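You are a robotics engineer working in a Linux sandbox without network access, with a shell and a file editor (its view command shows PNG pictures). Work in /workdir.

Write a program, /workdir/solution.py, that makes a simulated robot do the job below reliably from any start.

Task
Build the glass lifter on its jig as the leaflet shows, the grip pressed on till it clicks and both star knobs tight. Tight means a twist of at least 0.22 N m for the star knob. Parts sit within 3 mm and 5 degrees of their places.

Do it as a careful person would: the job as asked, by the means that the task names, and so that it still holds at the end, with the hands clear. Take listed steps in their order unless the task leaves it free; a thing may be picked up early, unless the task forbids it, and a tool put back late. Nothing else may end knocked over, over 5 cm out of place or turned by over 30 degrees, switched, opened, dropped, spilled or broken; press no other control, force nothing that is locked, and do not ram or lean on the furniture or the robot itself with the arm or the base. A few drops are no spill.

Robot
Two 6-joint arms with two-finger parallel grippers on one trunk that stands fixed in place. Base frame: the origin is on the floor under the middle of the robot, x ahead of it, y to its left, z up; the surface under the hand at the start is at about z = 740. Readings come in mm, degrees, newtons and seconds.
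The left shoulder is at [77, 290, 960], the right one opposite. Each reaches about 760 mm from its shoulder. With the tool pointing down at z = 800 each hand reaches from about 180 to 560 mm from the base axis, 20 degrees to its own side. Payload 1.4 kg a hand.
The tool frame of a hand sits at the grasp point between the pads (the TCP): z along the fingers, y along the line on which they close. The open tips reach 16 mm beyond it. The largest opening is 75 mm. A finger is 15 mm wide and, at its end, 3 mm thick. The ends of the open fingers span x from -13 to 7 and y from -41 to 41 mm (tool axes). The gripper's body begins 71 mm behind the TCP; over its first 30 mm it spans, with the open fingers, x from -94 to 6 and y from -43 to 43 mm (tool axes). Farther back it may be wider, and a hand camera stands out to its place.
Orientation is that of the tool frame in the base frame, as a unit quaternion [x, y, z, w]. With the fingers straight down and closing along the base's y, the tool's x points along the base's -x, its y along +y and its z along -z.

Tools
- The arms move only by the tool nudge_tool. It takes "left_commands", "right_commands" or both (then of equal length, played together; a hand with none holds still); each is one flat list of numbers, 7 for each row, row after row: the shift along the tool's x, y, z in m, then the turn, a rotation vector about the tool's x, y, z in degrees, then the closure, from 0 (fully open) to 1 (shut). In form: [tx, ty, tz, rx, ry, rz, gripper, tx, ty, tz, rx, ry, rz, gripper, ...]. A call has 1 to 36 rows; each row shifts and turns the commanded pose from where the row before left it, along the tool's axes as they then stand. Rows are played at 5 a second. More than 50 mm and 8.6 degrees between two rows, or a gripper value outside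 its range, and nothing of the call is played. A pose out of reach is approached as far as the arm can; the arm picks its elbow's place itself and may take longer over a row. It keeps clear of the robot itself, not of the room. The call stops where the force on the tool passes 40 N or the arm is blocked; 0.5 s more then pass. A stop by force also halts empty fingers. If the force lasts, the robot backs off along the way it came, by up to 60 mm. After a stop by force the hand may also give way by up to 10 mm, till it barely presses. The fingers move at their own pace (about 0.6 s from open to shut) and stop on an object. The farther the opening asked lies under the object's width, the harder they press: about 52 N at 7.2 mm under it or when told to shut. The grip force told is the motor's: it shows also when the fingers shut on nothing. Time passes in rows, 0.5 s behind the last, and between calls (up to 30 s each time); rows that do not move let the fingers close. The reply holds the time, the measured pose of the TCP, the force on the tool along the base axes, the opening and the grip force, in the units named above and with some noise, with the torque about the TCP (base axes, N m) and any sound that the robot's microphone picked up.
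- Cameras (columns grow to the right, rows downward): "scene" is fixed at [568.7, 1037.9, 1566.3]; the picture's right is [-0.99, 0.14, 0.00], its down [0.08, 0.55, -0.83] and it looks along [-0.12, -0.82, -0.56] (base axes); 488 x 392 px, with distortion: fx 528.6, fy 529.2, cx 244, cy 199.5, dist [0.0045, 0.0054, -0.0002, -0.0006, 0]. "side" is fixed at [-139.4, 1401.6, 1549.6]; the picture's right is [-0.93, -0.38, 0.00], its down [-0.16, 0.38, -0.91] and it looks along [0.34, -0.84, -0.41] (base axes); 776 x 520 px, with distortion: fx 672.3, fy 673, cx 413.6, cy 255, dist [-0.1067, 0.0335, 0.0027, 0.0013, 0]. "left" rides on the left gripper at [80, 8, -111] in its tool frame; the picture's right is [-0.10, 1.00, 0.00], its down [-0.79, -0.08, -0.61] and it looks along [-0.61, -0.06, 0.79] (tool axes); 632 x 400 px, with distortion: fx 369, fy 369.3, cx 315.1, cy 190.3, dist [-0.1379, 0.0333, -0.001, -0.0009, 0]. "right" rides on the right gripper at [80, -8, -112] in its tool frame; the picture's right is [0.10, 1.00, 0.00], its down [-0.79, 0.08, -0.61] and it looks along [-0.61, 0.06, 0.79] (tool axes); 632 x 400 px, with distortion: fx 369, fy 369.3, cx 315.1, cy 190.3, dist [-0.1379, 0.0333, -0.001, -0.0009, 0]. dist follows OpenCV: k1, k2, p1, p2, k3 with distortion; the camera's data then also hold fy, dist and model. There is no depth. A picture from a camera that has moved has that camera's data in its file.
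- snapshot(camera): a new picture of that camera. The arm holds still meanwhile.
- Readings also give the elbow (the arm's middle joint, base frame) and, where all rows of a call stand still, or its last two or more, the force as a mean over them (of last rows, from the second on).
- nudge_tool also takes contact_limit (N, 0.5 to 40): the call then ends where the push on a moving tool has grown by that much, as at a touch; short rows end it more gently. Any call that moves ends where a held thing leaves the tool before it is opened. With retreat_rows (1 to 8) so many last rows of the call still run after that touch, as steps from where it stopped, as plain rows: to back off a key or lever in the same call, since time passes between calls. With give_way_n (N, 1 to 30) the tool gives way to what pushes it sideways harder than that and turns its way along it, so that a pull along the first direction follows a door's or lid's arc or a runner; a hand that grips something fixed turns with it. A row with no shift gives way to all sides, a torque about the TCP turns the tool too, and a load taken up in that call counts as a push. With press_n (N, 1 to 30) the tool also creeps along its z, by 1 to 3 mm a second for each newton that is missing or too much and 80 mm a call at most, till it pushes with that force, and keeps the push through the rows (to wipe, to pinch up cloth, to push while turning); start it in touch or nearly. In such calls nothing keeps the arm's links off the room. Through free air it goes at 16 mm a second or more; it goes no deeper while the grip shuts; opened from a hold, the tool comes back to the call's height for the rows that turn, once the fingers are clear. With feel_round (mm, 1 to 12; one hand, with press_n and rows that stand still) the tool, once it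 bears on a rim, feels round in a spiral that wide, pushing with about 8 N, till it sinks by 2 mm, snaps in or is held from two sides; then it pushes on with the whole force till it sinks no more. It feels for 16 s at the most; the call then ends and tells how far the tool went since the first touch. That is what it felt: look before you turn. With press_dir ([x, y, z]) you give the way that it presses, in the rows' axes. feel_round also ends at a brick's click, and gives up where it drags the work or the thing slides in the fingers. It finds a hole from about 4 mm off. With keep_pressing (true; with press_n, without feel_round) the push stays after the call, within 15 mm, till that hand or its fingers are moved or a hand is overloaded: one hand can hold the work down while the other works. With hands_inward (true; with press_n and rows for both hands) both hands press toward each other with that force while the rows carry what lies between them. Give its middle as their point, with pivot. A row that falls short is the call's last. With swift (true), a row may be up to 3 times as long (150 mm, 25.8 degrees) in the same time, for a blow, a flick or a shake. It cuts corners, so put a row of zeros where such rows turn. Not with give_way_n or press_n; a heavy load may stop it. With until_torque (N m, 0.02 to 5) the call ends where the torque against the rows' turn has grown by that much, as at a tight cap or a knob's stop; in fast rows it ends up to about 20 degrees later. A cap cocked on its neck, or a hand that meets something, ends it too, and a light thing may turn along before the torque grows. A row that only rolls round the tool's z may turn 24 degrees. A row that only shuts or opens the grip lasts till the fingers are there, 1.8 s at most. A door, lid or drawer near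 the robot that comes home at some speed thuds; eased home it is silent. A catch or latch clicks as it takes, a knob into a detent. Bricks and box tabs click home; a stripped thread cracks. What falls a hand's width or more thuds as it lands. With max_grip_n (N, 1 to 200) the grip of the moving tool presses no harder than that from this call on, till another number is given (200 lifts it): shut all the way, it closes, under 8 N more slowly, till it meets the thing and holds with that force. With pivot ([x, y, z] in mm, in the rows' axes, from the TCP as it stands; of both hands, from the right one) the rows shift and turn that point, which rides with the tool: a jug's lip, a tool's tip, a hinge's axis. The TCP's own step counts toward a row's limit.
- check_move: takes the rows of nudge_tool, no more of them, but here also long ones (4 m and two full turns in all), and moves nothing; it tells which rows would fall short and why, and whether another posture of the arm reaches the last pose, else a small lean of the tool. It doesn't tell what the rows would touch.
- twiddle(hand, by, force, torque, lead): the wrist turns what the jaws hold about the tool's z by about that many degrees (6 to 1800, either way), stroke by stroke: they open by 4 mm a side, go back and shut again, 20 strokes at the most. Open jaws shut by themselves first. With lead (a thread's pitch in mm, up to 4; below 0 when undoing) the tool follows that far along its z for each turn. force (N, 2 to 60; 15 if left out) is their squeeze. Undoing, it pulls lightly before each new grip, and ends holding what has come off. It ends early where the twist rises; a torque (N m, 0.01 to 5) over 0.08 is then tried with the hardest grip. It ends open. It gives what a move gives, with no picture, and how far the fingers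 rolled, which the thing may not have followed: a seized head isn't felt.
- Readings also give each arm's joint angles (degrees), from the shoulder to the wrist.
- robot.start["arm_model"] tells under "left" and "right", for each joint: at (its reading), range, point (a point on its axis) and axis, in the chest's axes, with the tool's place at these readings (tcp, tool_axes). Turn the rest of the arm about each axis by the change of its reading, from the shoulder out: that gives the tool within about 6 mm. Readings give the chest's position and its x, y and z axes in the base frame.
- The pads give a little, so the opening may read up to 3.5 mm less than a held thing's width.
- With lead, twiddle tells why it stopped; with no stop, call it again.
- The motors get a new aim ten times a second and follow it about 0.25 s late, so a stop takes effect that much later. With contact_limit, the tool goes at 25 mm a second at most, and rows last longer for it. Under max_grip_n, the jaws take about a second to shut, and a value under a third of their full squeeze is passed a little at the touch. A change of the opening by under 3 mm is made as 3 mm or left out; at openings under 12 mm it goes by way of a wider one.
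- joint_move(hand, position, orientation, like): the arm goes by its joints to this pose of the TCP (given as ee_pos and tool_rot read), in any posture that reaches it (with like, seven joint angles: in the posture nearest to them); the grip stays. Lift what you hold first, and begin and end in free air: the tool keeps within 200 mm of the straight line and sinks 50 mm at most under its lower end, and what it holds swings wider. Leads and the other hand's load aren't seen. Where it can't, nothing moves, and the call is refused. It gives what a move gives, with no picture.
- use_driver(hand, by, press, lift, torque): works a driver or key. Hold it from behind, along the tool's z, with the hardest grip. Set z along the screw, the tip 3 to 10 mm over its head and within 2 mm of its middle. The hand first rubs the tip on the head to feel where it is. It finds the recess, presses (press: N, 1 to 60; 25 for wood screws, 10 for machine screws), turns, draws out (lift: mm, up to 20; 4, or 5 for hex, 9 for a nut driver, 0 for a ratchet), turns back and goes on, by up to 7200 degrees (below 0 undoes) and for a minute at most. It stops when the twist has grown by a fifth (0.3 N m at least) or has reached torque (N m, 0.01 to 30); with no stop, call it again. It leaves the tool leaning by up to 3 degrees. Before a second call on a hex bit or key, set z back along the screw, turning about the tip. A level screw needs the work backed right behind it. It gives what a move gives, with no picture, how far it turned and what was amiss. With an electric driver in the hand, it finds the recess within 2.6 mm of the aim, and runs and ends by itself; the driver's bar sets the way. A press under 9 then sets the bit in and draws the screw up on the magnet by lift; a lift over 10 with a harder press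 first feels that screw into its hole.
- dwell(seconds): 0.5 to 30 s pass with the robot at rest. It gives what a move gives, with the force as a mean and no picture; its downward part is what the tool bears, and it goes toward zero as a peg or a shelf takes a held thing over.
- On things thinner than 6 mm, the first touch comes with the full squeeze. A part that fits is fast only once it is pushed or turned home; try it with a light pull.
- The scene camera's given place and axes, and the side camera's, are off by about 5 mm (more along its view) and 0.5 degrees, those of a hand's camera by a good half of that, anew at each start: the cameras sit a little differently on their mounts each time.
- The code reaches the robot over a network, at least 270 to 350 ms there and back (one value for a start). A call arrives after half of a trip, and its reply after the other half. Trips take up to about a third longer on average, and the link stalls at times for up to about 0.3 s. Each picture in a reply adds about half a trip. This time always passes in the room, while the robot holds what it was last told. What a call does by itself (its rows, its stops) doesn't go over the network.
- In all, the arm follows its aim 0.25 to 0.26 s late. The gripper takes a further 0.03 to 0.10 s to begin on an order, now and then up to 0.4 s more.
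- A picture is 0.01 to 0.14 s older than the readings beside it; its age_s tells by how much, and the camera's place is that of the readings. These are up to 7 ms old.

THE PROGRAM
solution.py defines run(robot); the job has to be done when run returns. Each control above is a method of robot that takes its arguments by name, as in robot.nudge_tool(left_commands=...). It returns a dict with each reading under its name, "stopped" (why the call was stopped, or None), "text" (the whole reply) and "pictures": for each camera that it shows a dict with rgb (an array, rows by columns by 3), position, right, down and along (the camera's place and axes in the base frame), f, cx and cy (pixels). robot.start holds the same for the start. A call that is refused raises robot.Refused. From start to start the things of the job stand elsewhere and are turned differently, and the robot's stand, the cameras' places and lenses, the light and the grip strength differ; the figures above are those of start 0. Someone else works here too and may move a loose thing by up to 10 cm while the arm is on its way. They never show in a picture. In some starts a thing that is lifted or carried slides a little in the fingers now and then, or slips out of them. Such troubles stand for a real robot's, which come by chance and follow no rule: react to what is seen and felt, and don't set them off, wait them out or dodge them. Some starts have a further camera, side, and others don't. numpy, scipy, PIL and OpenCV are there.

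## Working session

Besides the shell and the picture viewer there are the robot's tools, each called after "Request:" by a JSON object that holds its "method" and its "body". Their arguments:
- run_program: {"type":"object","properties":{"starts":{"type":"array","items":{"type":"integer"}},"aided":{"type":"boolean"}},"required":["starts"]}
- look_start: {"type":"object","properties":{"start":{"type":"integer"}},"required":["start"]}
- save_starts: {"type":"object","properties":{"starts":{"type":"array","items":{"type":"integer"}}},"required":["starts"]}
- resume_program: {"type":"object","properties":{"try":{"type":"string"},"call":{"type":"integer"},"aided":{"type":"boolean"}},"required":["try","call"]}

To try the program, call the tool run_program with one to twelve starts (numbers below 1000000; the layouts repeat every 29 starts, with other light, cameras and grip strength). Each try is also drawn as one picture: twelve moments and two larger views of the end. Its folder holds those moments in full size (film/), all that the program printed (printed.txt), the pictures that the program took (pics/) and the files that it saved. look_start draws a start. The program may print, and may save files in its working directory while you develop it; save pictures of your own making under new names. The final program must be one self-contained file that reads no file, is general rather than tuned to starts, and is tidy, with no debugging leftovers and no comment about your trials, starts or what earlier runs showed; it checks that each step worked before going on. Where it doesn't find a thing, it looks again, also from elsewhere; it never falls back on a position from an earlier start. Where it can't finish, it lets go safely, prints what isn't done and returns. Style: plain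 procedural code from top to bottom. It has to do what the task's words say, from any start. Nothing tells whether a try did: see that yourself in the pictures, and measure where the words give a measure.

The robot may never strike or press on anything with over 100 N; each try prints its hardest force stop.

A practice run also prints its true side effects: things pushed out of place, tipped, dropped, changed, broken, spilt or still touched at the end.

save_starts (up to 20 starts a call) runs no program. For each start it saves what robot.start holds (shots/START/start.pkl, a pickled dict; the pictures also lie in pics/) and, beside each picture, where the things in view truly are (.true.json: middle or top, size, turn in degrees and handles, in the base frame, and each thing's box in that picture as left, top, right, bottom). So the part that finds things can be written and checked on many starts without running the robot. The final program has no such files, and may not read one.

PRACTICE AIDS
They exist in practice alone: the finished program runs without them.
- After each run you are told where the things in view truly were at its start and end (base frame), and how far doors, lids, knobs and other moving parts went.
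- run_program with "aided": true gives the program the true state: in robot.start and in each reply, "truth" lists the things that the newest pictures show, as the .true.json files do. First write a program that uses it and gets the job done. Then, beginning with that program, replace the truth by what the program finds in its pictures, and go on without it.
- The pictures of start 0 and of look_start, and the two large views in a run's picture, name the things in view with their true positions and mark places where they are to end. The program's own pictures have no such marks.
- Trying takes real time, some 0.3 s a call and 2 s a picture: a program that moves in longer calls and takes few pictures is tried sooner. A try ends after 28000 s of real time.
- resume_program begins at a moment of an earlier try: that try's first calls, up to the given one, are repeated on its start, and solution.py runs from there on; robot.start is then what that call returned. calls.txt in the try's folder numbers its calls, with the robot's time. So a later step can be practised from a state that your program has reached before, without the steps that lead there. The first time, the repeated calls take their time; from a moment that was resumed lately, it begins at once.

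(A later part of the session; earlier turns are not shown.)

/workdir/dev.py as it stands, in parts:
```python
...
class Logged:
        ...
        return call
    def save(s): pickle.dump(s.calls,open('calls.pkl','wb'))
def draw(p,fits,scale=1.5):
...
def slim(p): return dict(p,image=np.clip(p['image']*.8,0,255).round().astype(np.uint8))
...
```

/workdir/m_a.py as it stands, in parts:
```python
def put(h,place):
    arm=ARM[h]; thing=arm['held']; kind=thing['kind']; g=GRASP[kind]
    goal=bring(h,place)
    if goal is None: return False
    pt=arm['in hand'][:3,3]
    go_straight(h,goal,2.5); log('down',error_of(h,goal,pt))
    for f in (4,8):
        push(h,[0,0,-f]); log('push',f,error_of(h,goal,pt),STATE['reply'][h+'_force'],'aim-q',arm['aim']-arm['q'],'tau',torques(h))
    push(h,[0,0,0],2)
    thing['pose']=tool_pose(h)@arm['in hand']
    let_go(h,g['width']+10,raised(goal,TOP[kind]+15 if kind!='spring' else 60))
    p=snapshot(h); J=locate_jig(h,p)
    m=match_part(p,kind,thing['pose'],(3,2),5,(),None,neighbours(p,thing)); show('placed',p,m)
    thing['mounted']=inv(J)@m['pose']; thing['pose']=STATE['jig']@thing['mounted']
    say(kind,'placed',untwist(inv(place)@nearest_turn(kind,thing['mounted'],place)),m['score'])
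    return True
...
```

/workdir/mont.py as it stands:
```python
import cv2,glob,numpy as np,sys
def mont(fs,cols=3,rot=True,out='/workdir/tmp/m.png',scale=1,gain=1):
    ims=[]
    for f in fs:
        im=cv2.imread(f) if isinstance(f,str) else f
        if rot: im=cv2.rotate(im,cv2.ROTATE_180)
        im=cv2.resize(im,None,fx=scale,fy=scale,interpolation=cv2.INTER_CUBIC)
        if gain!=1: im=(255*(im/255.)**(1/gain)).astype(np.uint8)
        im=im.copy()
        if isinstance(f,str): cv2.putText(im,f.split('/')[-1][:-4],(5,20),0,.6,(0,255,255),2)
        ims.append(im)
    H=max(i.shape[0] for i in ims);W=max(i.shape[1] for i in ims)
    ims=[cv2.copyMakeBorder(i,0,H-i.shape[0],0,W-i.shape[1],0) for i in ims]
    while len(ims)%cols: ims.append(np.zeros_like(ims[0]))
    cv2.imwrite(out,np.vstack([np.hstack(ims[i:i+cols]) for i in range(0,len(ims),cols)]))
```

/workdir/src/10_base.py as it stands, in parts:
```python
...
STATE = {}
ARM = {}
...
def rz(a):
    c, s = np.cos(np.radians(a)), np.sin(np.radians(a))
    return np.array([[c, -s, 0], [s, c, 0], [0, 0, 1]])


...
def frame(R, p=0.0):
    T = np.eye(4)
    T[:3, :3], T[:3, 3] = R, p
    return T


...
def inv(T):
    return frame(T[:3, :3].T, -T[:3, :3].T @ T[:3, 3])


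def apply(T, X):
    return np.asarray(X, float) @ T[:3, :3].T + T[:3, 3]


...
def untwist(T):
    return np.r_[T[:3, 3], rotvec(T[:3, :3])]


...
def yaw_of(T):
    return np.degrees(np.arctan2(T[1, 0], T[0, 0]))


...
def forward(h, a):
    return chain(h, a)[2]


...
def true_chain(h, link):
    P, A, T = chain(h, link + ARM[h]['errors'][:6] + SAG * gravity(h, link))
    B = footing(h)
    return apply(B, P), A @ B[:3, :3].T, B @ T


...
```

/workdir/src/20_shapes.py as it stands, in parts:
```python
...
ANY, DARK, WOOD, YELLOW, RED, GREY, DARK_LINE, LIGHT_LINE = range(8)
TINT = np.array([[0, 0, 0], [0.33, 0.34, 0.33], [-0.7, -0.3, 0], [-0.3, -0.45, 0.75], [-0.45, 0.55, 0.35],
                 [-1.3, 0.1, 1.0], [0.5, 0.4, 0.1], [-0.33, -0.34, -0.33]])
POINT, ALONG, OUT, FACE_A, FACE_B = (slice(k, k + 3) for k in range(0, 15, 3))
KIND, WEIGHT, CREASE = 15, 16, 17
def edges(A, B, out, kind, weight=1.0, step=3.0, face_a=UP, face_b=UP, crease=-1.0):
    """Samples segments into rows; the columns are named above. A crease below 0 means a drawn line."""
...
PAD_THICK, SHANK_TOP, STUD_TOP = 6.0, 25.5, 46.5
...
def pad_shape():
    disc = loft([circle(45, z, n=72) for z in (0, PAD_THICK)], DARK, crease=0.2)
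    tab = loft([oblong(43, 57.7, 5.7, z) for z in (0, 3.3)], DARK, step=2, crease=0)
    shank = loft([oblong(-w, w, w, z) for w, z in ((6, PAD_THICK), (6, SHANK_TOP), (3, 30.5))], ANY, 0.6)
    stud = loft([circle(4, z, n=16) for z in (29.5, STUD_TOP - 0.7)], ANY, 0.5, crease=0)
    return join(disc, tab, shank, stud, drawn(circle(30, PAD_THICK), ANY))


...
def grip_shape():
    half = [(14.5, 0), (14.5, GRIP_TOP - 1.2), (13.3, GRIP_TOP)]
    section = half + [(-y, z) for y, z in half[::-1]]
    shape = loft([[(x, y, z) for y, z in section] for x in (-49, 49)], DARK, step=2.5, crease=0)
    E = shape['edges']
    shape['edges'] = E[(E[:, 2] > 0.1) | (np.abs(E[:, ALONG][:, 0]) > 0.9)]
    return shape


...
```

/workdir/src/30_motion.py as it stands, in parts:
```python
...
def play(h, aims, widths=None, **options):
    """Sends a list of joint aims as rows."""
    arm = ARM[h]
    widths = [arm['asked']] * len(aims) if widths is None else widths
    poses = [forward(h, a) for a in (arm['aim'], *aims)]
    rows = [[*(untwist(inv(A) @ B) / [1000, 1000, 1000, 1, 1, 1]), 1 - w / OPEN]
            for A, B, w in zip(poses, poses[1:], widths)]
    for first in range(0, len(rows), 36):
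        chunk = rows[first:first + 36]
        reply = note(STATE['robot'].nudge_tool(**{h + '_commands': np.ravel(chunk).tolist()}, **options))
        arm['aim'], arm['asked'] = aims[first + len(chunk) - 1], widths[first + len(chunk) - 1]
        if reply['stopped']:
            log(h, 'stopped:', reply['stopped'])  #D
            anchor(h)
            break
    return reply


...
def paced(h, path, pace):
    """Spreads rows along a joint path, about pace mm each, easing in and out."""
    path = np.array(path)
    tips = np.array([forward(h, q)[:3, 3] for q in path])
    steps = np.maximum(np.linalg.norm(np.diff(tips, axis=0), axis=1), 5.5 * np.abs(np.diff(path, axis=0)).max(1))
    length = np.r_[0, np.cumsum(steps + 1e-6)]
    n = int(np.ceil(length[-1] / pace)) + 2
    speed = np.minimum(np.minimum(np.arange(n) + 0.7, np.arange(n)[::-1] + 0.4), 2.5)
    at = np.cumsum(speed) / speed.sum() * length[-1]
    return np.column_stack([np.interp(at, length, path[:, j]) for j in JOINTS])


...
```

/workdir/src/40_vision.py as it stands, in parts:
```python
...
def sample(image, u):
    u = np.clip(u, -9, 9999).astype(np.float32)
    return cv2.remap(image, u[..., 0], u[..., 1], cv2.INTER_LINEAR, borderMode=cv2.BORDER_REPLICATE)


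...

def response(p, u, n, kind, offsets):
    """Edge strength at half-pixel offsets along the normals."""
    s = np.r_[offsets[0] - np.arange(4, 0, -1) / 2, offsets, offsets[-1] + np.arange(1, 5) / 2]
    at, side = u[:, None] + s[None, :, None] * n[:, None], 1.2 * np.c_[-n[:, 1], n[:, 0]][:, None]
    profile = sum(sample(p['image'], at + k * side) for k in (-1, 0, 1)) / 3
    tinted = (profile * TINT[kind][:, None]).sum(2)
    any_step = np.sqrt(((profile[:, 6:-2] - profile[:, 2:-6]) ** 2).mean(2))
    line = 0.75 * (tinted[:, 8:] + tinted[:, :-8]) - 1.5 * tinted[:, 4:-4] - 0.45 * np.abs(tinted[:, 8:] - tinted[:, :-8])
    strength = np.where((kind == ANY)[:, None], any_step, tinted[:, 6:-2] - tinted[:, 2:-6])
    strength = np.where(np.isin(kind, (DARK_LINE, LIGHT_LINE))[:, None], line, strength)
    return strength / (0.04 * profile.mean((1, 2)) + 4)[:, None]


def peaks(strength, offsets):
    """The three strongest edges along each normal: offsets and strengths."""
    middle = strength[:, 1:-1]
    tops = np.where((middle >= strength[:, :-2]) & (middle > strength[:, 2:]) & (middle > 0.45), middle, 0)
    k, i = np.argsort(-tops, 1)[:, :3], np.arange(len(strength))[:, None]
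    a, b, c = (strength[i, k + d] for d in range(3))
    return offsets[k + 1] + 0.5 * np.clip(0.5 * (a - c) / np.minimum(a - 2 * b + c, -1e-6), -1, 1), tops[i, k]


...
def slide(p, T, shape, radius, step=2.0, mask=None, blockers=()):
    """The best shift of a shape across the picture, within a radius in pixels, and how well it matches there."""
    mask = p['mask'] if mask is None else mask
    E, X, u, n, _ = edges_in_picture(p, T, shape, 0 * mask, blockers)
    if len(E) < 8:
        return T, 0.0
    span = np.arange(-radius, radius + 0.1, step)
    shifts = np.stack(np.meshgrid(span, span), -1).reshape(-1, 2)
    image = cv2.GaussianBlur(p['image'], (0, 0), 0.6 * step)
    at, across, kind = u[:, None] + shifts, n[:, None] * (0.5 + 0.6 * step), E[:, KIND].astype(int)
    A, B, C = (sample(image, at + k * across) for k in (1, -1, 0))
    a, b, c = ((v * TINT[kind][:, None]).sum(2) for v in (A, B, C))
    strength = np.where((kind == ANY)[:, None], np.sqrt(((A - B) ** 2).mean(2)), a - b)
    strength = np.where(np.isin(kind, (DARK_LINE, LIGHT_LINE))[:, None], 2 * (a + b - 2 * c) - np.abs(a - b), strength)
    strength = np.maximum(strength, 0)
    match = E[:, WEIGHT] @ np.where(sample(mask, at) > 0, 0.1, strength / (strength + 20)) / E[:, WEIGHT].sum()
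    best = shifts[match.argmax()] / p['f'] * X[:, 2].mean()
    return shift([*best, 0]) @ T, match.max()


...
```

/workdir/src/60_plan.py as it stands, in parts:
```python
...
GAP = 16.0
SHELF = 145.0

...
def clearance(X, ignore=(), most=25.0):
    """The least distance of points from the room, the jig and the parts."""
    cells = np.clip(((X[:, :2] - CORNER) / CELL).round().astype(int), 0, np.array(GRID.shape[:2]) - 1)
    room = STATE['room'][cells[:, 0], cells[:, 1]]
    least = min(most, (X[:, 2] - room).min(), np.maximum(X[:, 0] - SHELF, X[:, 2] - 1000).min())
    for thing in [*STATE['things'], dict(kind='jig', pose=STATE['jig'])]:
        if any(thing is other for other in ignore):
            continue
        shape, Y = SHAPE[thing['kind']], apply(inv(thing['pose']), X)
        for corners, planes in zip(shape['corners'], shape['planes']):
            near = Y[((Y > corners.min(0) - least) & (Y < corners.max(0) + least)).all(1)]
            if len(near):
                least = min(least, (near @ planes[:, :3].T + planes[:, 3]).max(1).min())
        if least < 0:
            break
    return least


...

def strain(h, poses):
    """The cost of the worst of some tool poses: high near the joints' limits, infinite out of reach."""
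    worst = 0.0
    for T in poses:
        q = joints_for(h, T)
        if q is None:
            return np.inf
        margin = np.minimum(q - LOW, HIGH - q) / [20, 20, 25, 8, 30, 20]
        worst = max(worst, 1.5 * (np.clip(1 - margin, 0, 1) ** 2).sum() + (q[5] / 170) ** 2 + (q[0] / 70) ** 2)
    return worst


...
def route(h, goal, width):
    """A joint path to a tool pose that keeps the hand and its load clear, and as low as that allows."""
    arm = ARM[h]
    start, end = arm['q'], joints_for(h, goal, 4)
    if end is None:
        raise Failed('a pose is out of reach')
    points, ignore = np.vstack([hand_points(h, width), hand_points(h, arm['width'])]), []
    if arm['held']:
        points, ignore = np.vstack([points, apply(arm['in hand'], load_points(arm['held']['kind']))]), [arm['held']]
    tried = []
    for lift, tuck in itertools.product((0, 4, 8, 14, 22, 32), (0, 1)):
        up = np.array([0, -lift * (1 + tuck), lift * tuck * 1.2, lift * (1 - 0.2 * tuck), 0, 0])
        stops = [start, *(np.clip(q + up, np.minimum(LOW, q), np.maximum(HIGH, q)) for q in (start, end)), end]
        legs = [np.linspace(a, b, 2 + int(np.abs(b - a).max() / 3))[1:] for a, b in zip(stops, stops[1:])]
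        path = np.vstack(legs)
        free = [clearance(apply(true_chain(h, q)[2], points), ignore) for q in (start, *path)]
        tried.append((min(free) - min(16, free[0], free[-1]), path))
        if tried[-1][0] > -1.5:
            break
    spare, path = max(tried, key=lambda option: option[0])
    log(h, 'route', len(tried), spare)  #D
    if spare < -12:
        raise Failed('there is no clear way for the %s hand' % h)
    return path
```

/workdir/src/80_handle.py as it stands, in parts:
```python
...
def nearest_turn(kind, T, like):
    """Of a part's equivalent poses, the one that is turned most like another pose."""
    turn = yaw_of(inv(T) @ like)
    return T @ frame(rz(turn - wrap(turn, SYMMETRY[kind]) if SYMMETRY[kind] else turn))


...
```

Request:
{"method": "run_program", "body": {"starts": [1,9], "aided": true}}

```text
start 1: the program ran to its end; ended at 174 s after 59 calls; force stops 0; side effects: none; picture: runs/010_start1/film.png
truly, at the start (base frame, mm): suction pad middle [370.0, 319.0, 763.0], turned 58.0 degrees; coil spring middle [212.0, 264.0, 747.0], turned -41.0 degrees; suction pad middle [288.0, -269.0, 763.0], turned 2.0 degrees; coil spring middle [272.0, -393.0, 747.0], turned 162.0 degrees; lifter body middle [263.0, 14.0, 766.0], turned -99.0 degrees; handle grip middle [516.0, -210.0, 747.0], turned 118.0 degrees; star knob middle [531.0, 153.0, 749.0], turned -173.0 degrees; star knob middle [370.0, -429.0, 749.0], turned 107.0 degrees; leaflet middle [690.0, 65.0, 873.0], turned -94.0 degrees
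truly, at the end (base frame, mm): suction pad middle [405.0, 94.0, 775.0], turned 90.0 degrees; coil spring middle [212.0, 264.0, 747.0], turned -41.0 degrees; suction pad middle [288.0, -269.0, 763.0], turned 2.0 degrees; coil spring middle [272.0, -393.0, 747.0], turned 162.0 degrees; lifter body middle [263.0, 14.0, 766.0], turned -99.0 degrees; handle grip middle [516.0, -210.0, 747.0], turned 118.0 degrees; star knob middle [531.0, 153.0, 749.0], turned -173.0 degrees; star knob middle [370.0, -429.0, 749.0], turned 107.0 degrees
pad placed [-2.   -0.12  0.73 -0.44  0.1   1.13] 0.78
if width is None else [width] * len(aims))
  File "solution.py", line 449, in play
    reply = note(STATE['robot'].nudge_tool(**{h + '_commands': np.ravel(chunk).tolist()}, **options))
                 ~~~~~~~~~~~~~~~~~~~~~~~~~^^^^^^^^^^^^^^^^^^^^^^^^^^^^^^^^^^^^^^^^^^^^^^^^^^^^^^^^^^
  File "solution.py", line 1467, in call
    r=f(**k); s.calls.append((n,k,{a:b for a,b in dict(r).items() if a!='pictures'},{h:ARM[h].get('aim') for h in ARM}))
           ~~~~~~~~~~~~^^
Refused: row 3 steps farther than a row can; nothing moved

start 9: the program ran to its end; ended at 241 s after 87 calls; force stops 0; side effects: none; picture: runs/010_start9/film.png
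truly, at the start (base frame, mm): suction pad middle [558.0, 256.0, 763.0], turned -26.0 degrees; coil spring middle [389.0, 149.0, 747.0], turned 81.0 degrees; suction pad middle [264.0, -448.0, 763.0], turned -58.0 degrees; coil spring middle [413.0, -381.0, 747.0], turned -139.0 degrees; lifter body middle [270.0, -148.0, 766.0], turned -91.0 degrees; handle grip middle [473.0, -312.0, 747.0], turned -100.0 degrees; star knob middle [338.0, 235.0, 749.0], turned -109.0 degrees; star knob middle [506.0, -439.0, 749.0], turned -92.0 degrees; leaflet middle [611.0, -128.0, 873.0], turned -91.0 degrees
truly, at the end (base frame, mm): suction pad middle [405.0, 48.0, 775.0], turned 90.0 degrees; coil spring middle [389.0, 149.0, 747.0], turned 81.0 degrees; suction pad middle [406.0, -208.0, 775.0], turned -90.0 degrees; coil spring middle [413.0, -381.0, 747.0], turned -139.0 degrees; lifter body middle [270.0, -148.0, 766.0], turned -91.0 degrees; handle grip middle [473.0, -312.0, 747.0], turned -100.0 degrees; star knob middle [338.0, 235.0, 749.0], turned -109.0 degrees; star knob middle [506.0, -439.0, 749.0], turned -92.0 degrees; leaflet middle [611.0, -128.0, 873.0], turned -91.0 degrees
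pad placed [1.05 0.42 1.92 0.25 0.58 0.12] 0.63
pad placed [ 1.21  0.79  1.31  0.02 -0.03 -1.96] 0.79
Traceback (most recent call last):
  File "solution.py", line 1521, in run
    if take(h,t,g) and put(h,seat(kind,e)): break
       ~~~~^^^^^^^
  File "solution.py", line 1287, in take
    arm, kind = ARM[h], thing['kind']
                ~~~^^^
KeyError: None
```

```bash
cd /workdir && cut -c1-210 runs/010_start9/log.txt | sed -n '/checkpoint survey/,$p' | grep -v "follow miss" | head -70; ls runs/010_start9
```

```text
 32   94.0 checkpoint survey
 32   94.0 plan pad 1.34 left False
 32   94.0 left route 1 9.0
 34  119.3 recheck failed pad 0.62 102
 34  119.3 left take pad [-0.11  0.68  0.96  0.11 -0.11  0.37] 0.61 101
 36  123.1 recheck failed pad 0.08 10
 36  123.1 left take pad [-37.08  42.34   1.05  -0.02   0.05  -0.9 ] 0.72 85
 36  123.1 plan pad 2.15 left False
 36  123.1 left route 1 9.0
 38  126.8 recheck failed pad 0.62 102
 38  126.8 left take pad [ 0.26  0.61  0.02  0.11 -0.08  6.57] 0.59 96
 40  130.6 recheck failed pad 0.58 101
 40  130.6 left take pad [-0.12 -0.01  0.23 -0.11 -0.05  2.85] 0.58 101
 42  137.0 left pulse [ 0.    0.   -0.35  0.   -0.26 -0.18] -> [ 0.08 -0.05 -0.39 -0.02 -0.3  -0.48]
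 43  139.5 left closed 11.4 error [ 0.53  0.11  0.03 -0.06  0.11  0.53] after [ 0.53  0.11  0.03 -0.06  0.11  0.54]
 45  142.4 left held pad 11.4 [ 0.99  0.03  0.22  0.21  0.19 -0.15] 0.79 97
 45  142.4 left best turn 0.25
 45  142.4 left route 1 -1.14
 48  155.7 left held pad 11.4 [-0.1  -0.06  0.29 -0.04 -0.31  0.05] 0.96 118
 48  155.7 left jig [ 0.18 -0.31  0.67  0.28  0.07 -0.08] 1.0 104
 48  155.7 left bring 14 goal moved [-0.42  0.28 -0.91  0.1   0.59  0.04]
 51  161.4 left held pad 11.4 [ 0.09  0.01 -0.2   0.03  0.06  0.08] 0.85 106
 51  161.4 left jig [ 0.07  0.57  1.19  0.32  0.01 -0.1 ] 0.97 97
 51  161.4 left bring 11 goal moved [ 0.82 -0.15 -0.29 -0.09 -0.02 -0.07]
 52  163.6 left pulse [ 0.    0.26  0.    0.   -0.27  0.17] -> [ 0.01  0.04  0.64 -0.05 -0.14  0.4 ]
 53  165.0 left pulse [ 0.    0.    0.   -0.5   0.    0.26] -> [-0.05  0.04 -0.12 -0.27  0.12  0.1 ]
 54  166.5 left pulse [ 0.    0.    0.   -0.23  0.    0.14] -> [-0.06 -0.01  0.01 -0.27 -0.03  0.19]
 55  167.9 left pulse [ 0.    0.    0.    0.    0.   -0.26] -> [-0.02  0.01 -0.02  0.07  0.01 -0.27]
 56  167.9 left held pad 11.4 [-0.06 -0.   -0.05 -0.04  0.27  0.14] 0.79 98
 56  167.9 left jig [-0.32  0.25  0.88  0.24  0.04  0.02] 1.0 95
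 56  167.9 left bring None goal moved [-0.03 -0.38  0.4   0.08 -0.35 -0.26]
 56  167.9 left ready [-0.07 -0.48 -0.38  0.05 -0.33 -0.25]
 57  171.6 down [ 0.3  -1.04 -1.26 -0.14 -0.15 -0.12]
 58  173.7 push 4 [-0.29 -1.14 -0.59 -0.17  0.02 -0.1 ] [0.6, 0.7, 1.3] aim-q [-0.03  0.7   0.44 -1.19  0.65 -0.18] tau [ 0.43 -0.67 -0.38 -0.05  0.08 -0.01]
 59  175.7 push 8 [-1.4  -1.18  0.41 -0.22  0.29 -0.07] [1.2, -0.4, 7.6] aim-q [ 0.03  1.82  1.01 -2.64  1.54 -0.22] tau [ 0.16 -3.62 -1.98 -0.05 -0.35 -0.03]
 63  182.9 left jig [-0.63 -0.8  -0.11  0.03  0.09  0.05] 0.84 149
 63  182.9 ## pad placed [1.05 0.42 1.92 0.25 0.58 0.12] 0.63
 63  182.9 plan pad 0.32 right False
 63  182.9 left route 1 7.99
 64  189.5 right route 12 -7.31
 66  193.9 right take pad [ 0.94  0.35  0.77 -0.33 -0.6  -0.45] 0.89 181
 68  197.8 right take pad [ 2.4   0.88  1.72 -0.29 -0.89 -0.21] 0.86 171
 70  204.5 right pulse [ 0.    0.    0.    0.   -0.39  0.  ] -> [ 0.14  0.01 -0.02  0.09 -0.39 -0.09]
 71  206.9 right closed 11.4 error [-0.11  0.06 -0.07 -0.26  0.27 -0.15] after [-0.13  0.04 -0.04 -0.26  0.27 -0.16]
 73  210.2 right held pad 11.4 [-1.17  0.21  0.29  0.02 -0.3  -0.01] 0.93 133
 73  210.2 right best turn 0.04
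 73  210.2 right route 1 9.0
 75  217.8 right held pad 11.4 [-0.07 -0.02  0.12 -0.07 -0.04 -0.04] 0.93 129
 75  217.8 right jig [-0.36 -0.51 -0.18 -0.26  0.02 -0.02] 0.99 110
 75  217.8 right bring 14 goal moved [-0.29 -0.33  0.02  0.09 -0.23  0.05]
 78  223.1 right held pad 11.4 [ 0.09  0.01 -0.12  0.    0.03 -0.07] 0.84 119
 78  223.1 right jig [-0.89 -1.34  0.45 -0.19 -0.06 -0.23] 1.0 110
 78  223.1 right bring 11 goal moved [-0.48 -0.55 -0.36 -0.08  0.04  0.29]
 79  225.2 right pulse [ 0.    0.68  0.    0.    0.   -0.51] -> [ 0.05  0.73 -0.04  0.08 -0.04 -0.52]
 80  225.2 right held pad 11.4 [-0.   -0.01  0.01 -0.03 -0.    0.02] 0.78 109
 80  225.2 right jig [-0.72 -0.77  0.07 -0.16 -0.05 -0.04] 1.0 112
 80  225.2 right bring None goal moved [ 0.14  0.18  0.36  0.04  0.04 -0.22]
 80  225.2 right ready [-0.13 -0.06 -0.42  0.14 -0.05  0.24]
 81  228.9 down [-0.82 -0.09 -1.68  0.06  0.2  -0.03]
 82  230.9 push 4 [-1.21 -0.19 -1.47  0.04  0.28 -0.03] [0.7, 0.3, 2.0] aim-q [-0.04  0.56  0.3  -0.76 -0.26  0.15] tau [ 0.03 -0.71 -0.51  0.02  0.1  -0.02]
 83  233.0 push 8 [-1.2  -0.19 -1.04  0.04  0.28 -0.03] [0.8, -0.1, 5.0] aim-q [-0.01  1.49  0.74 -1.86 -0.68  0.17] tau [-0.13 -1.6  -0.87  0.28  0.04 -0.03]
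 87  240.2 right jig [ 0.23  0.44 -0.94 -0.   -0.    0.15] 0.84 170
 87  240.2 ## pad placed [ 1.21  0.79  1.31  0.02 -0.03 -1.96] 0.79
 87  240.2 checkpoint pad
 87  240.2 plan spring inf None False
 87  240.2 ## Traceback (most recent call last):
  File "solution.py", line 1521, in run
    if take(h,t,g) and put(h,seat(kind,e)): break
       ~~~~^^^^^^^
  File "solution.py", line 1287, in take
calls.pkl
calls.txt
cp_pad.pkl
cp_survey.pkl
film
film.png
log.txt
pics
printed.txt
solution.py
v034_recheck.jpg
v034_take_pad.jpg
v036_recheck.jpg
v036_take_pad.jpg
v038_recheck.jpg
v038_take_pad.jpg
v040_recheck.jpg
v040_take_pad.jpg
v045_held.jpg
v048_held.jpg
v048_jig.jpg
v051_held.jpg
v051_jig.jpg
v056_held.jpg
v056_jig.jpg
v063_jig.jpg
v063_placed.jpg
v066_take_pad.jpg
v068_take_pad.jpg
v073_held.jpg
v075_held.jpg
v075_jig.jpg
v078_held.jpg
v078_jig.jpg
v080_held.jpg
v080_jig.jpg
v087_jig.jpg
v087_placed.jpg
```

```bash
cd /workdir && cat > mv.py <<'E'
import sys,glob
from mont import mont
run=sys.argv[1]; fs=[f for n in sys.argv[4:] for f in sorted(glob.glob(f'runs/{run}/v{n}*.jpg'))]
mont(fs,int(sys.argv[2]),False,scale=float(sys.argv[3]),gain=1.25)
E
python mv.py 010_start9 2 0.7 034_take 040_take 056_jig 063_placed 080_jig 087_placed
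```

```text
(no output)
```

View /workdir/tmp/m.png

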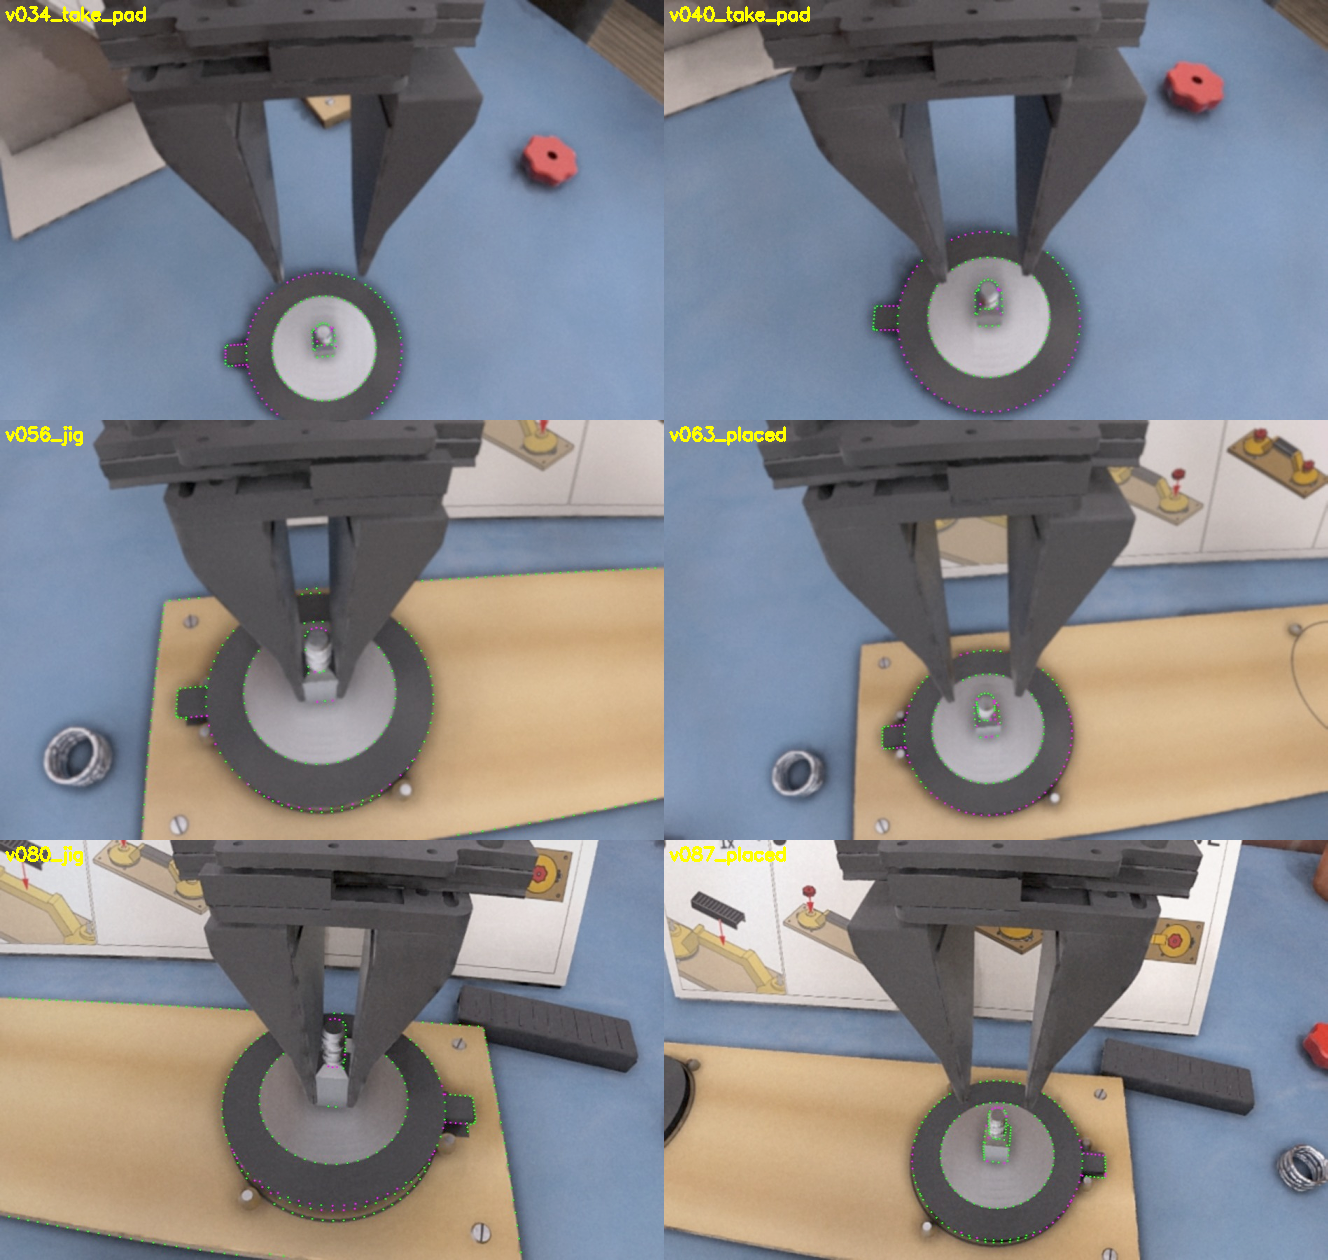

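```bash
cd /workdir && ls runs/010_start9/pics | head -50 | tr '\n' ' '; cat >> dev.py <<'E'
KEPT=[]
_show=show
def show(name,p,*fits):
    _show(name,p,*fits)
    KEPT.append(dict(name=name,call=len(getattr(STATE.get('robot'),'calls',[])),p=slim({k:v for k,v in p.items() if k!='colours'}),T=[m and m['T'] for m in fits],arm=copy.deepcopy({k:v for k,v in ARM[p['hand']].items() if k!='lens'}),things=copy.deepcopy(STATE.get('things')),jig=STATE.get('jig')))
E
sed -i "s/    def save(s): pickle.dump(s.calls,open('calls.pkl','wb'))/    def save(s): pickle.dump(s.calls,open('calls.pkl','wb')); pickle.dump(KEPT,open('kept.pkl','wb'))/" dev.py
python - <<'E'
import cv2,numpy as np,glob,sys
sys.path.insert(0,'/workdir')
from mont import mont
fs=sorted(glob.glob('/workdir/runs/010_start9/pics/*left.png'))
a=cv2.rotate(cv2.imread([f for f in fs if '040' in f][0]),cv2.ROTATE_180); b=cv2.rotate(cv2.imread([f for f in fs if '063' in f][0]),cv2.ROTATE_180)
ims=[]
for im,(x,y),t in ((a,(185,210),(1,0,-1.45)),(b,(185,210),(-1.73,0,1))):
    c=im[y:y+190,x:x+220]; ims.append(c)
    g=cv2.GaussianBlur(c.astype(np.float32),(0,0),.6); 
    ref=np.median(im[300:390,500:600].reshape(-1,3),0); n=g[...,0]/ref[0]-g[...,2]/ref[2]
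    ims.append(cv2.cvtColor(np.clip(128+400*n,0,255).astype(np.uint8),cv2.COLOR_GRAY2BGR))
mont(ims,4,False,scale=1.55)
E
```

```text
000_left.json 000_left.png 000_right.json 000_right.png 000_scene.json 000_scene.png 000_side.json 000_side.png 008_left.json 008_left.png 012_left.json 012_left.png 015_left.json 015_left.png 018_left.json 018_left.png 020_left.json 020_left.png 023_left.json 023_left.png 027_right.json 027_right.png 032_right.json 032_right.png 035_right.json 035_right.png 038_right.json 038_right.png 040_right.json 040_right.png 043_right.json 043_right.png 048_left.json 048_left.png 050_left.json 050_left.png 053_left.json 053_left.png 055_left.json 055_left.png 061_left.json 061_left.png 066_left.json 066_left.png 070_left.json 070_left.png 075_left.json 075_left.png 084_left.json 084_left.png Traceback (most recent call last):
  File "<stdin>", line 5, in <module>
IndexError: list index out of range
```

View /workdir/tmp/m.png

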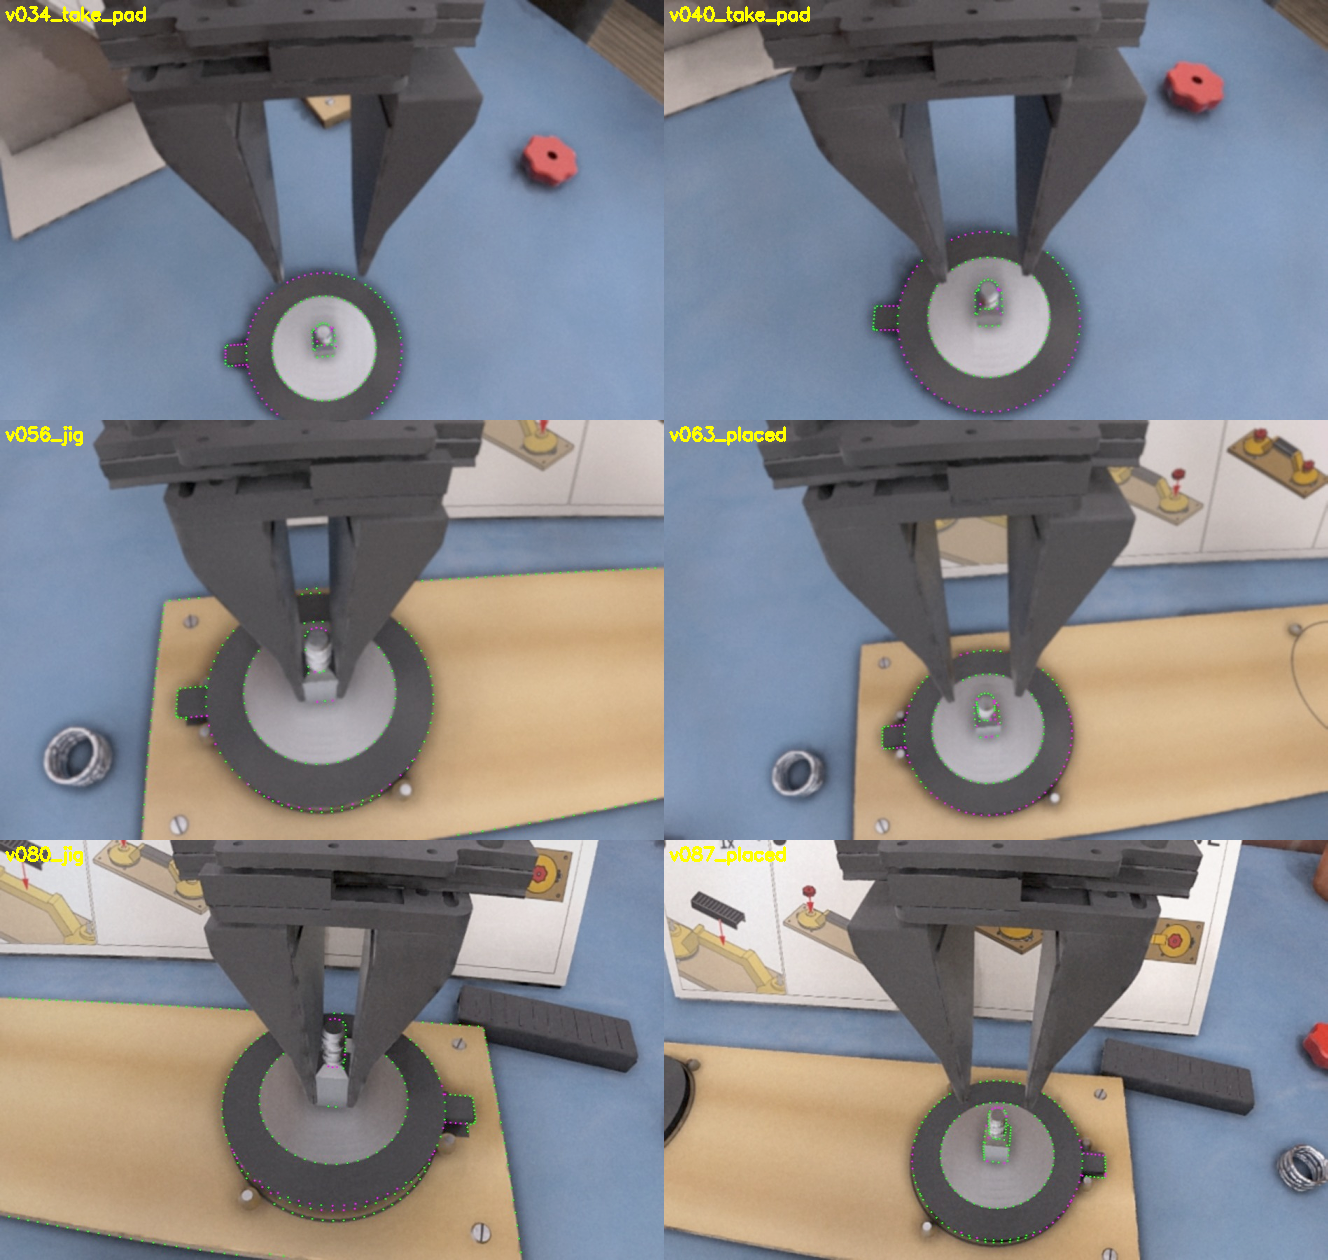

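```bash
cd /workdir && rm tmp/m.png; python - <<'E'
import cv2,numpy as np,glob,sys
sys.path.insert(0,'/workdir')
from mont import mont
fs=sorted(glob.glob('/workdir/runs/010_start9/pics/*left.png'))
a=cv2.rotate(cv2.imread([f for f in fs if '055_' in f][0]),cv2.ROTATE_180); b=cv2.rotate(cv2.imread([f for f in fs if '084_' in f][0]),cv2.ROTATE_180)
ims=[]
for im,(x,y) in ((a,(185,210)),(b,(185,210))):
    c=im[y:y+190,x:x+220]; ims.append(c)
    g=cv2.GaussianBlur(c.astype(np.float32),(0,0),.6); 
    ref=np.median(im[300:390,500:600].reshape(-1,3),0); n=g[...,0]/ref[0]-g[...,2]/ref[2]
    ims.append(cv2.cvtColor(np.clip(128+400*n,0,255).astype(np.uint8),cv2.COLOR_GRAY2BGR))
mont(ims,4,False,scale=1.55)
E
```

```text
(no output)
```

View /workdir/tmp/m.png

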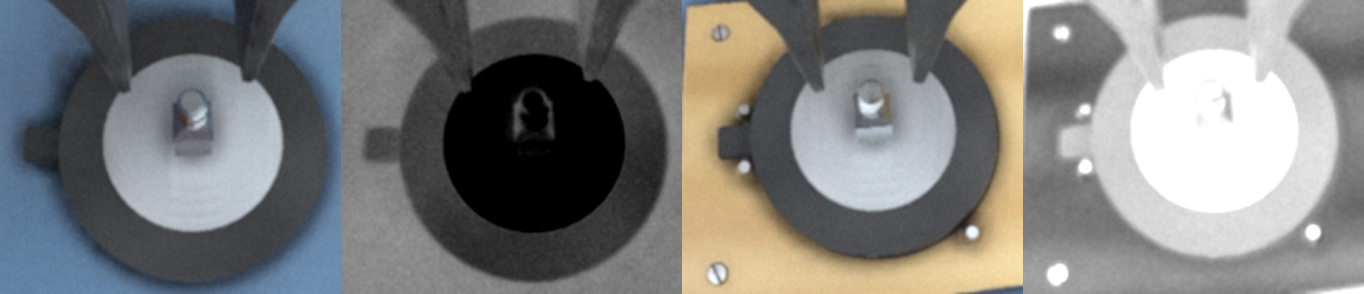

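```bash
cd /workdir && cat > ed.py <<'E'
def sub(f,*pairs):
    p='/workdir/src/'+f if '/' not in f and f[0].isdigit() else '/workdir/'+f; s=open(p).read()
    for a,b in zip(pairs[::2],pairs[1::2]):
        assert s.count(a)>=1,('missing',a)
        s=s.replace(a,b)
    open(p,'w').write(s)
def cut(f,a,b,new):
    p='/workdir/src/'+f; s=open(p).read(); i=s.index(a); j=s.index(b,i) if b else len(s)
    open(p,'w').write(s[:i]+new+s[j:])
E
python - <<'E'
from ed import *
cut('40_vision.py','def response','def peaks','''def contrast(kind, outer, inner, ground):
    """The step in colour across edges. A grey part is told from its ground by hue, so that shadows do not count."""
    step, kind = outer - inner, kind[:, None]
    warmth = (ground[..., 0] - ground[..., 2]) / (ground.mean(2) + 10)
    strength = np.where((kind == GREY) & (warmth > 0.2), step @ GREY_ON_WOOD, (step * TINT[kind]).sum(2))
    unknown = (kind == ANY) | ((kind == GREY) & (warmth > -0.13) & (warmth <= 0.2))
    return np.where(unknown, np.sqrt((step ** 2).mean(2)), strength)


def response(p, u, n, kind, offsets):
    """Edge strength at half-pixel offsets along the normals."""
    s = np.r_[offsets[0] - np.arange(4, 0, -1) / 2, offsets, offsets[-1] + np.arange(1, 5) / 2]
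    at, side = u[:, None] + s[None, :, None] * n[:, None], 1.2 * np.c_[-n[:, 1], n[:, 0]][:, None]
    profile = sum(sample(p['image'], at + k * side) for k in (-1, 0, 1)) / 3
    tinted = (profile * TINT[kind][:, None]).sum(2)
    line = 0.75 * (tinted[:, 8:] + tinted[:, :-8]) - 1.5 * tinted[:, 4:-4] - 0.45 * np.abs(tinted[:, 8:] - tinted[:, :-8])
    strength = contrast(kind, profile[:, 6:-2], profile[:, 2:-6], profile[:, -2:].mean(1, keepdims=True))
    strength = np.where(np.isin(kind, (DARK_LINE, LIGHT_LINE))[:, None], line, strength)
    return strength / (0.04 * profile.mean((1, 2)) + 4)[:, None]


''')
sub('40_vision.py',"""    strength = np.where((kind == ANY)[:, None], np.sqrt(((A - B) ** 2).mean(2)), a - b)
    strength = np.where(np.isin(kind, (DARK_LINE, LIGHT_LINE))[:, None], 2 * (a + b - 2 * c) - np.abs(a - b), strength)
    strength = np.maximum(strength, 0)
""","""    line = 2 * (a + b - 2 * c) - np.abs(a - b)
    strength = np.where(np.isin(kind, (DARK_LINE, LIGHT_LINE))[:, None], line, contrast(kind, A, B, A)).clip(0)
""")
sub('20_shapes.py',"POINT, ALONG,","GREY_ON_WOOD = np.array([0.77, 0.07, -1.14])\nPOINT, ALONG,",
 "for z in (0, PAD_THICK)], DARK, crease=0.2)","for z in (0, PAD_THICK)], GREY, crease=0)","for z in (0, 3.3)], DARK,","for z in (0, 3.3)], GREY,","for x in (-49, 49)], DARK,","for x in (-49, 49)], GREY,")
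sub('30_motion.py',"""    poses = [forward(h, a) for a in (arm['aim'], *aims)]
""","""    aims, widths = list(aims), list(widths)
    for k in range(len(aims))[::-1]:
        last = aims[k - 1] if k else arm['aim']
        step = untwist(inv(forward(h, last)) @ forward(h, aims[k]))
        n = int(max(np.linalg.norm(step[:3]) / 42, np.linalg.norm(step[3:]) / 7.6)) + 1
        aims[k:k + 1], widths[k:k + 1] = np.linspace(last, aims[k], n + 1)[1:], [widths[k]] * n
    poses = [forward(h, a) for a in (arm['aim'], *aims)]
""","""    tips = np.array([forward(h, q)[:3, 3] for q in path])
    steps = np.maximum(np.linalg.norm(np.diff(tips, axis=0), axis=1), 5.5 * np.abs(np.diff(path, axis=0)).max(1))
""","""    moves = np.array([untwist(inv(forward(h, a)) @ forward(h, b)) for a, b in zip(path, path[1:])])
    steps = np.max([np.linalg.norm(moves[:, :3], axis=1), 4.5 * np.linalg.norm(moves[:, 3:], axis=1),
                    4.5 * np.abs(np.diff(path, axis=0)).max(1)], 0)
""")
sub('60_plan.py',"    least = min(most, (X[:, 2] - room).min(), np.maximum(X[:, 0] - SHELF, X[:, 2] - 1000).min())","    least = min(most, (X[:, 2] - room).min())",
"SHELF = 145.0","SHELF = 140.0",
"def strain(h, poses):",'''def off_shelf(h, q):
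    """How far the hand stays in front of the robot's own shelf."""
    corners = [(96, -20, -130), (96, 20, -130), (96, -20, -94), (96, 20, -94), (-94, -45, -70), (-94, 45, -70),
               (7, -60, -70), (7, 60, -70)]
    return apply(forward(h, q), corners)[:, 0].min() - SHELF


def strain(h, poses):''',"        if q is None:\n            return np.inf","        if q is None or off_shelf(h, q) < 0:\n            return np.inf",
"free = [clearance(apply(true_chain(h, q)[2], points), ignore) for q in (start, *path)]","free = [min(clearance(apply(true_chain(h, q)[2], points), ignore), off_shelf(h, q) + 16) for q in (start, *path)]")
sub('m_a.py',"thing['mounted']=inv(J)@m['pose']; thing['pose']=STATE['jig']@thing['mounted']","M=inv(J)@m['pose']; thing['mounted']=frame(rz(yaw_of(M)),[*M[:2,3],place[2,3] if kind!='body' else M[2,3]]); thing['pose']=STATE['jig']@thing['mounted']","nearest_turn(kind,thing['mounted'],place)","nearest_turn(kind,M,place)")
E
python t12.py 0 2 9 16 && python t13.py; python build.py m_a.py
```

```text
Traceback (most recent call last):
  File "/workdir/t12.py", line 1, in <module>
    exec(open('lib2.py').read())
    ~~~~^^^^^^^^^^^^^^^^^^^^^^^^
  File "<string>", line 1, in <module>
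  File "<string>", line 2, in <module>
  File "/workdir/src/20_shapes.py", line 62
    for columns in (GREY_ON_WOOD = np.array([0.77, 0.07, -1.14])
                    ^^^^^^^^^^^^^^^^^^^^^^^^^^^^^^^^^^^^^^^^^^^^
SyntaxError: invalid syntax. Maybe you meant '==' or ':=' instead of '='?
Traceback (most recent call last):
  File "/workdir/build.py", line 9, in <module>
    open('/workdir/solution.py','w').write(src); compile(src,'solution.py','exec')
                                                 ~~~~~~~^^^^^^^^^^^^^^^^^^^^^^^^^^
  File "solution.py", line 279
    for columns in (GREY_ON_WOOD = np.array([0.77, 0.07, -1.14])
                    ^^^^^^^^^^^^^^^^^^^^^^^^^^^^^^^^^^^^^^^^^^^^
SyntaxError: invalid syntax. Maybe you meant '==' or ':=' instead of '='?
```

Request:
{"method": "run_program", "body": {"starts": [1,9], "aided": true}}

```text
start 1: the program crashed; ended at 0 s after 0 calls; force stops 0; side effects: none; picture: runs/011_start1/film.png
truly, at the start (base frame, mm): suction pad middle [370.0, 319.0, 763.0], turned 58.0 degrees; coil spring middle [212.0, 264.0, 747.0], turned -41.0 degrees; suction pad middle [288.0, -269.0, 763.0], turned 2.0 degrees; coil spring middle [272.0, -393.0, 747.0], turned 162.0 degrees; lifter body middle [263.0, 14.0, 766.0], turned -99.0 degrees; handle grip middle [516.0, -210.0, 747.0], turned 118.0 degrees; star knob middle [531.0, 153.0, 749.0], turned -173.0 degrees; star knob middle [370.0, -429.0, 749.0], turned 107.0 degrees; leaflet middle [690.0, 65.0, 873.0], turned -94.0 degrees
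truly, at the end (base frame, mm): suction pad middle [370.0, 319.0, 763.0], turned 58.0 degrees; coil spring middle [212.0, 264.0, 747.0], turned -41.0 degrees; suction pad middle [288.0, -269.0, 763.0], turned 2.0 degrees; coil spring middle [272.0, -393.0, 747.0], turned 162.0 degrees; lifter body middle [263.0, 14.0, 766.0], turned -99.0 degrees; handle grip middle [516.0, -210.0, 747.0], turned 118.0 degrees; star knob middle [531.0, 153.0, 749.0], turned -173.0 degrees; star knob middle [370.0, -429.0, 749.0], turned 107.0 degrees; leaflet middle [690.0, 65.0, 873.0], turned -94.0 degrees
Traceback (most recent call last):
  File "solution.py", line 279
    for columns in (GREY_ON_WOOD = np.array([0.77, 0.07, -1.14])
                    ^^^^^^^^^^^^^^^^^^^^^^^^^^^^^^^^^^^^^^^^^^^^
SyntaxError: invalid syntax. Maybe you meant '==' or ':=' instead of '='?

start 9: the program crashed; ended at 0 s after 0 calls; force stops 0; side effects: none; picture: runs/011_start9/film.png
truly, at the start (base frame, mm): suction pad middle [558.0, 256.0, 763.0], turned -26.0 degrees; coil spring middle [389.0, 149.0, 747.0], turned 81.0 degrees; suction pad middle [264.0, -448.0, 763.0], turned -58.0 degrees; coil spring middle [413.0, -381.0, 747.0], turned -139.0 degrees; lifter body middle [270.0, -148.0, 766.0], turned -91.0 degrees; handle grip middle [473.0, -312.0, 747.0], turned -100.0 degrees; star knob middle [338.0, 235.0, 749.0], turned -109.0 degrees; star knob middle [506.0, -439.0, 749.0], turned -92.0 degrees; leaflet middle [611.0, -128.0, 873.0], turned -91.0 degrees
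truly, at the end (base frame, mm): suction pad middle [558.0, 256.0, 763.0], turned -26.0 degrees; coil spring middle [389.0, 149.0, 747.0], turned 81.0 degrees; suction pad middle [264.0, -448.0, 763.0], turned -58.0 degrees; coil spring middle [413.0, -381.0, 747.0], turned -139.0 degrees; lifter body middle [270.0, -148.0, 766.0], turned -91.0 degrees; handle grip middle [473.0, -312.0, 747.0], turned -100.0 degrees; star knob middle [338.0, 235.0, 749.0], turned -109.0 degrees; star knob middle [506.0, -439.0, 749.0], turned -92.0 degrees; leaflet middle [611.0, -128.0, 873.0], turned -91.0 degrees
Traceback (most recent call last):
  File "solution.py", line 279
    for columns in (GREY_ON_WOOD = np.array([0.77, 0.07, -1.14])
                    ^^^^^^^^^^^^^^^^^^^^^^^^^^^^^^^^^^^^^^^^^^^^
SyntaxError: invalid syntax. Maybe you meant '==' or ':=' instead of '='?
```

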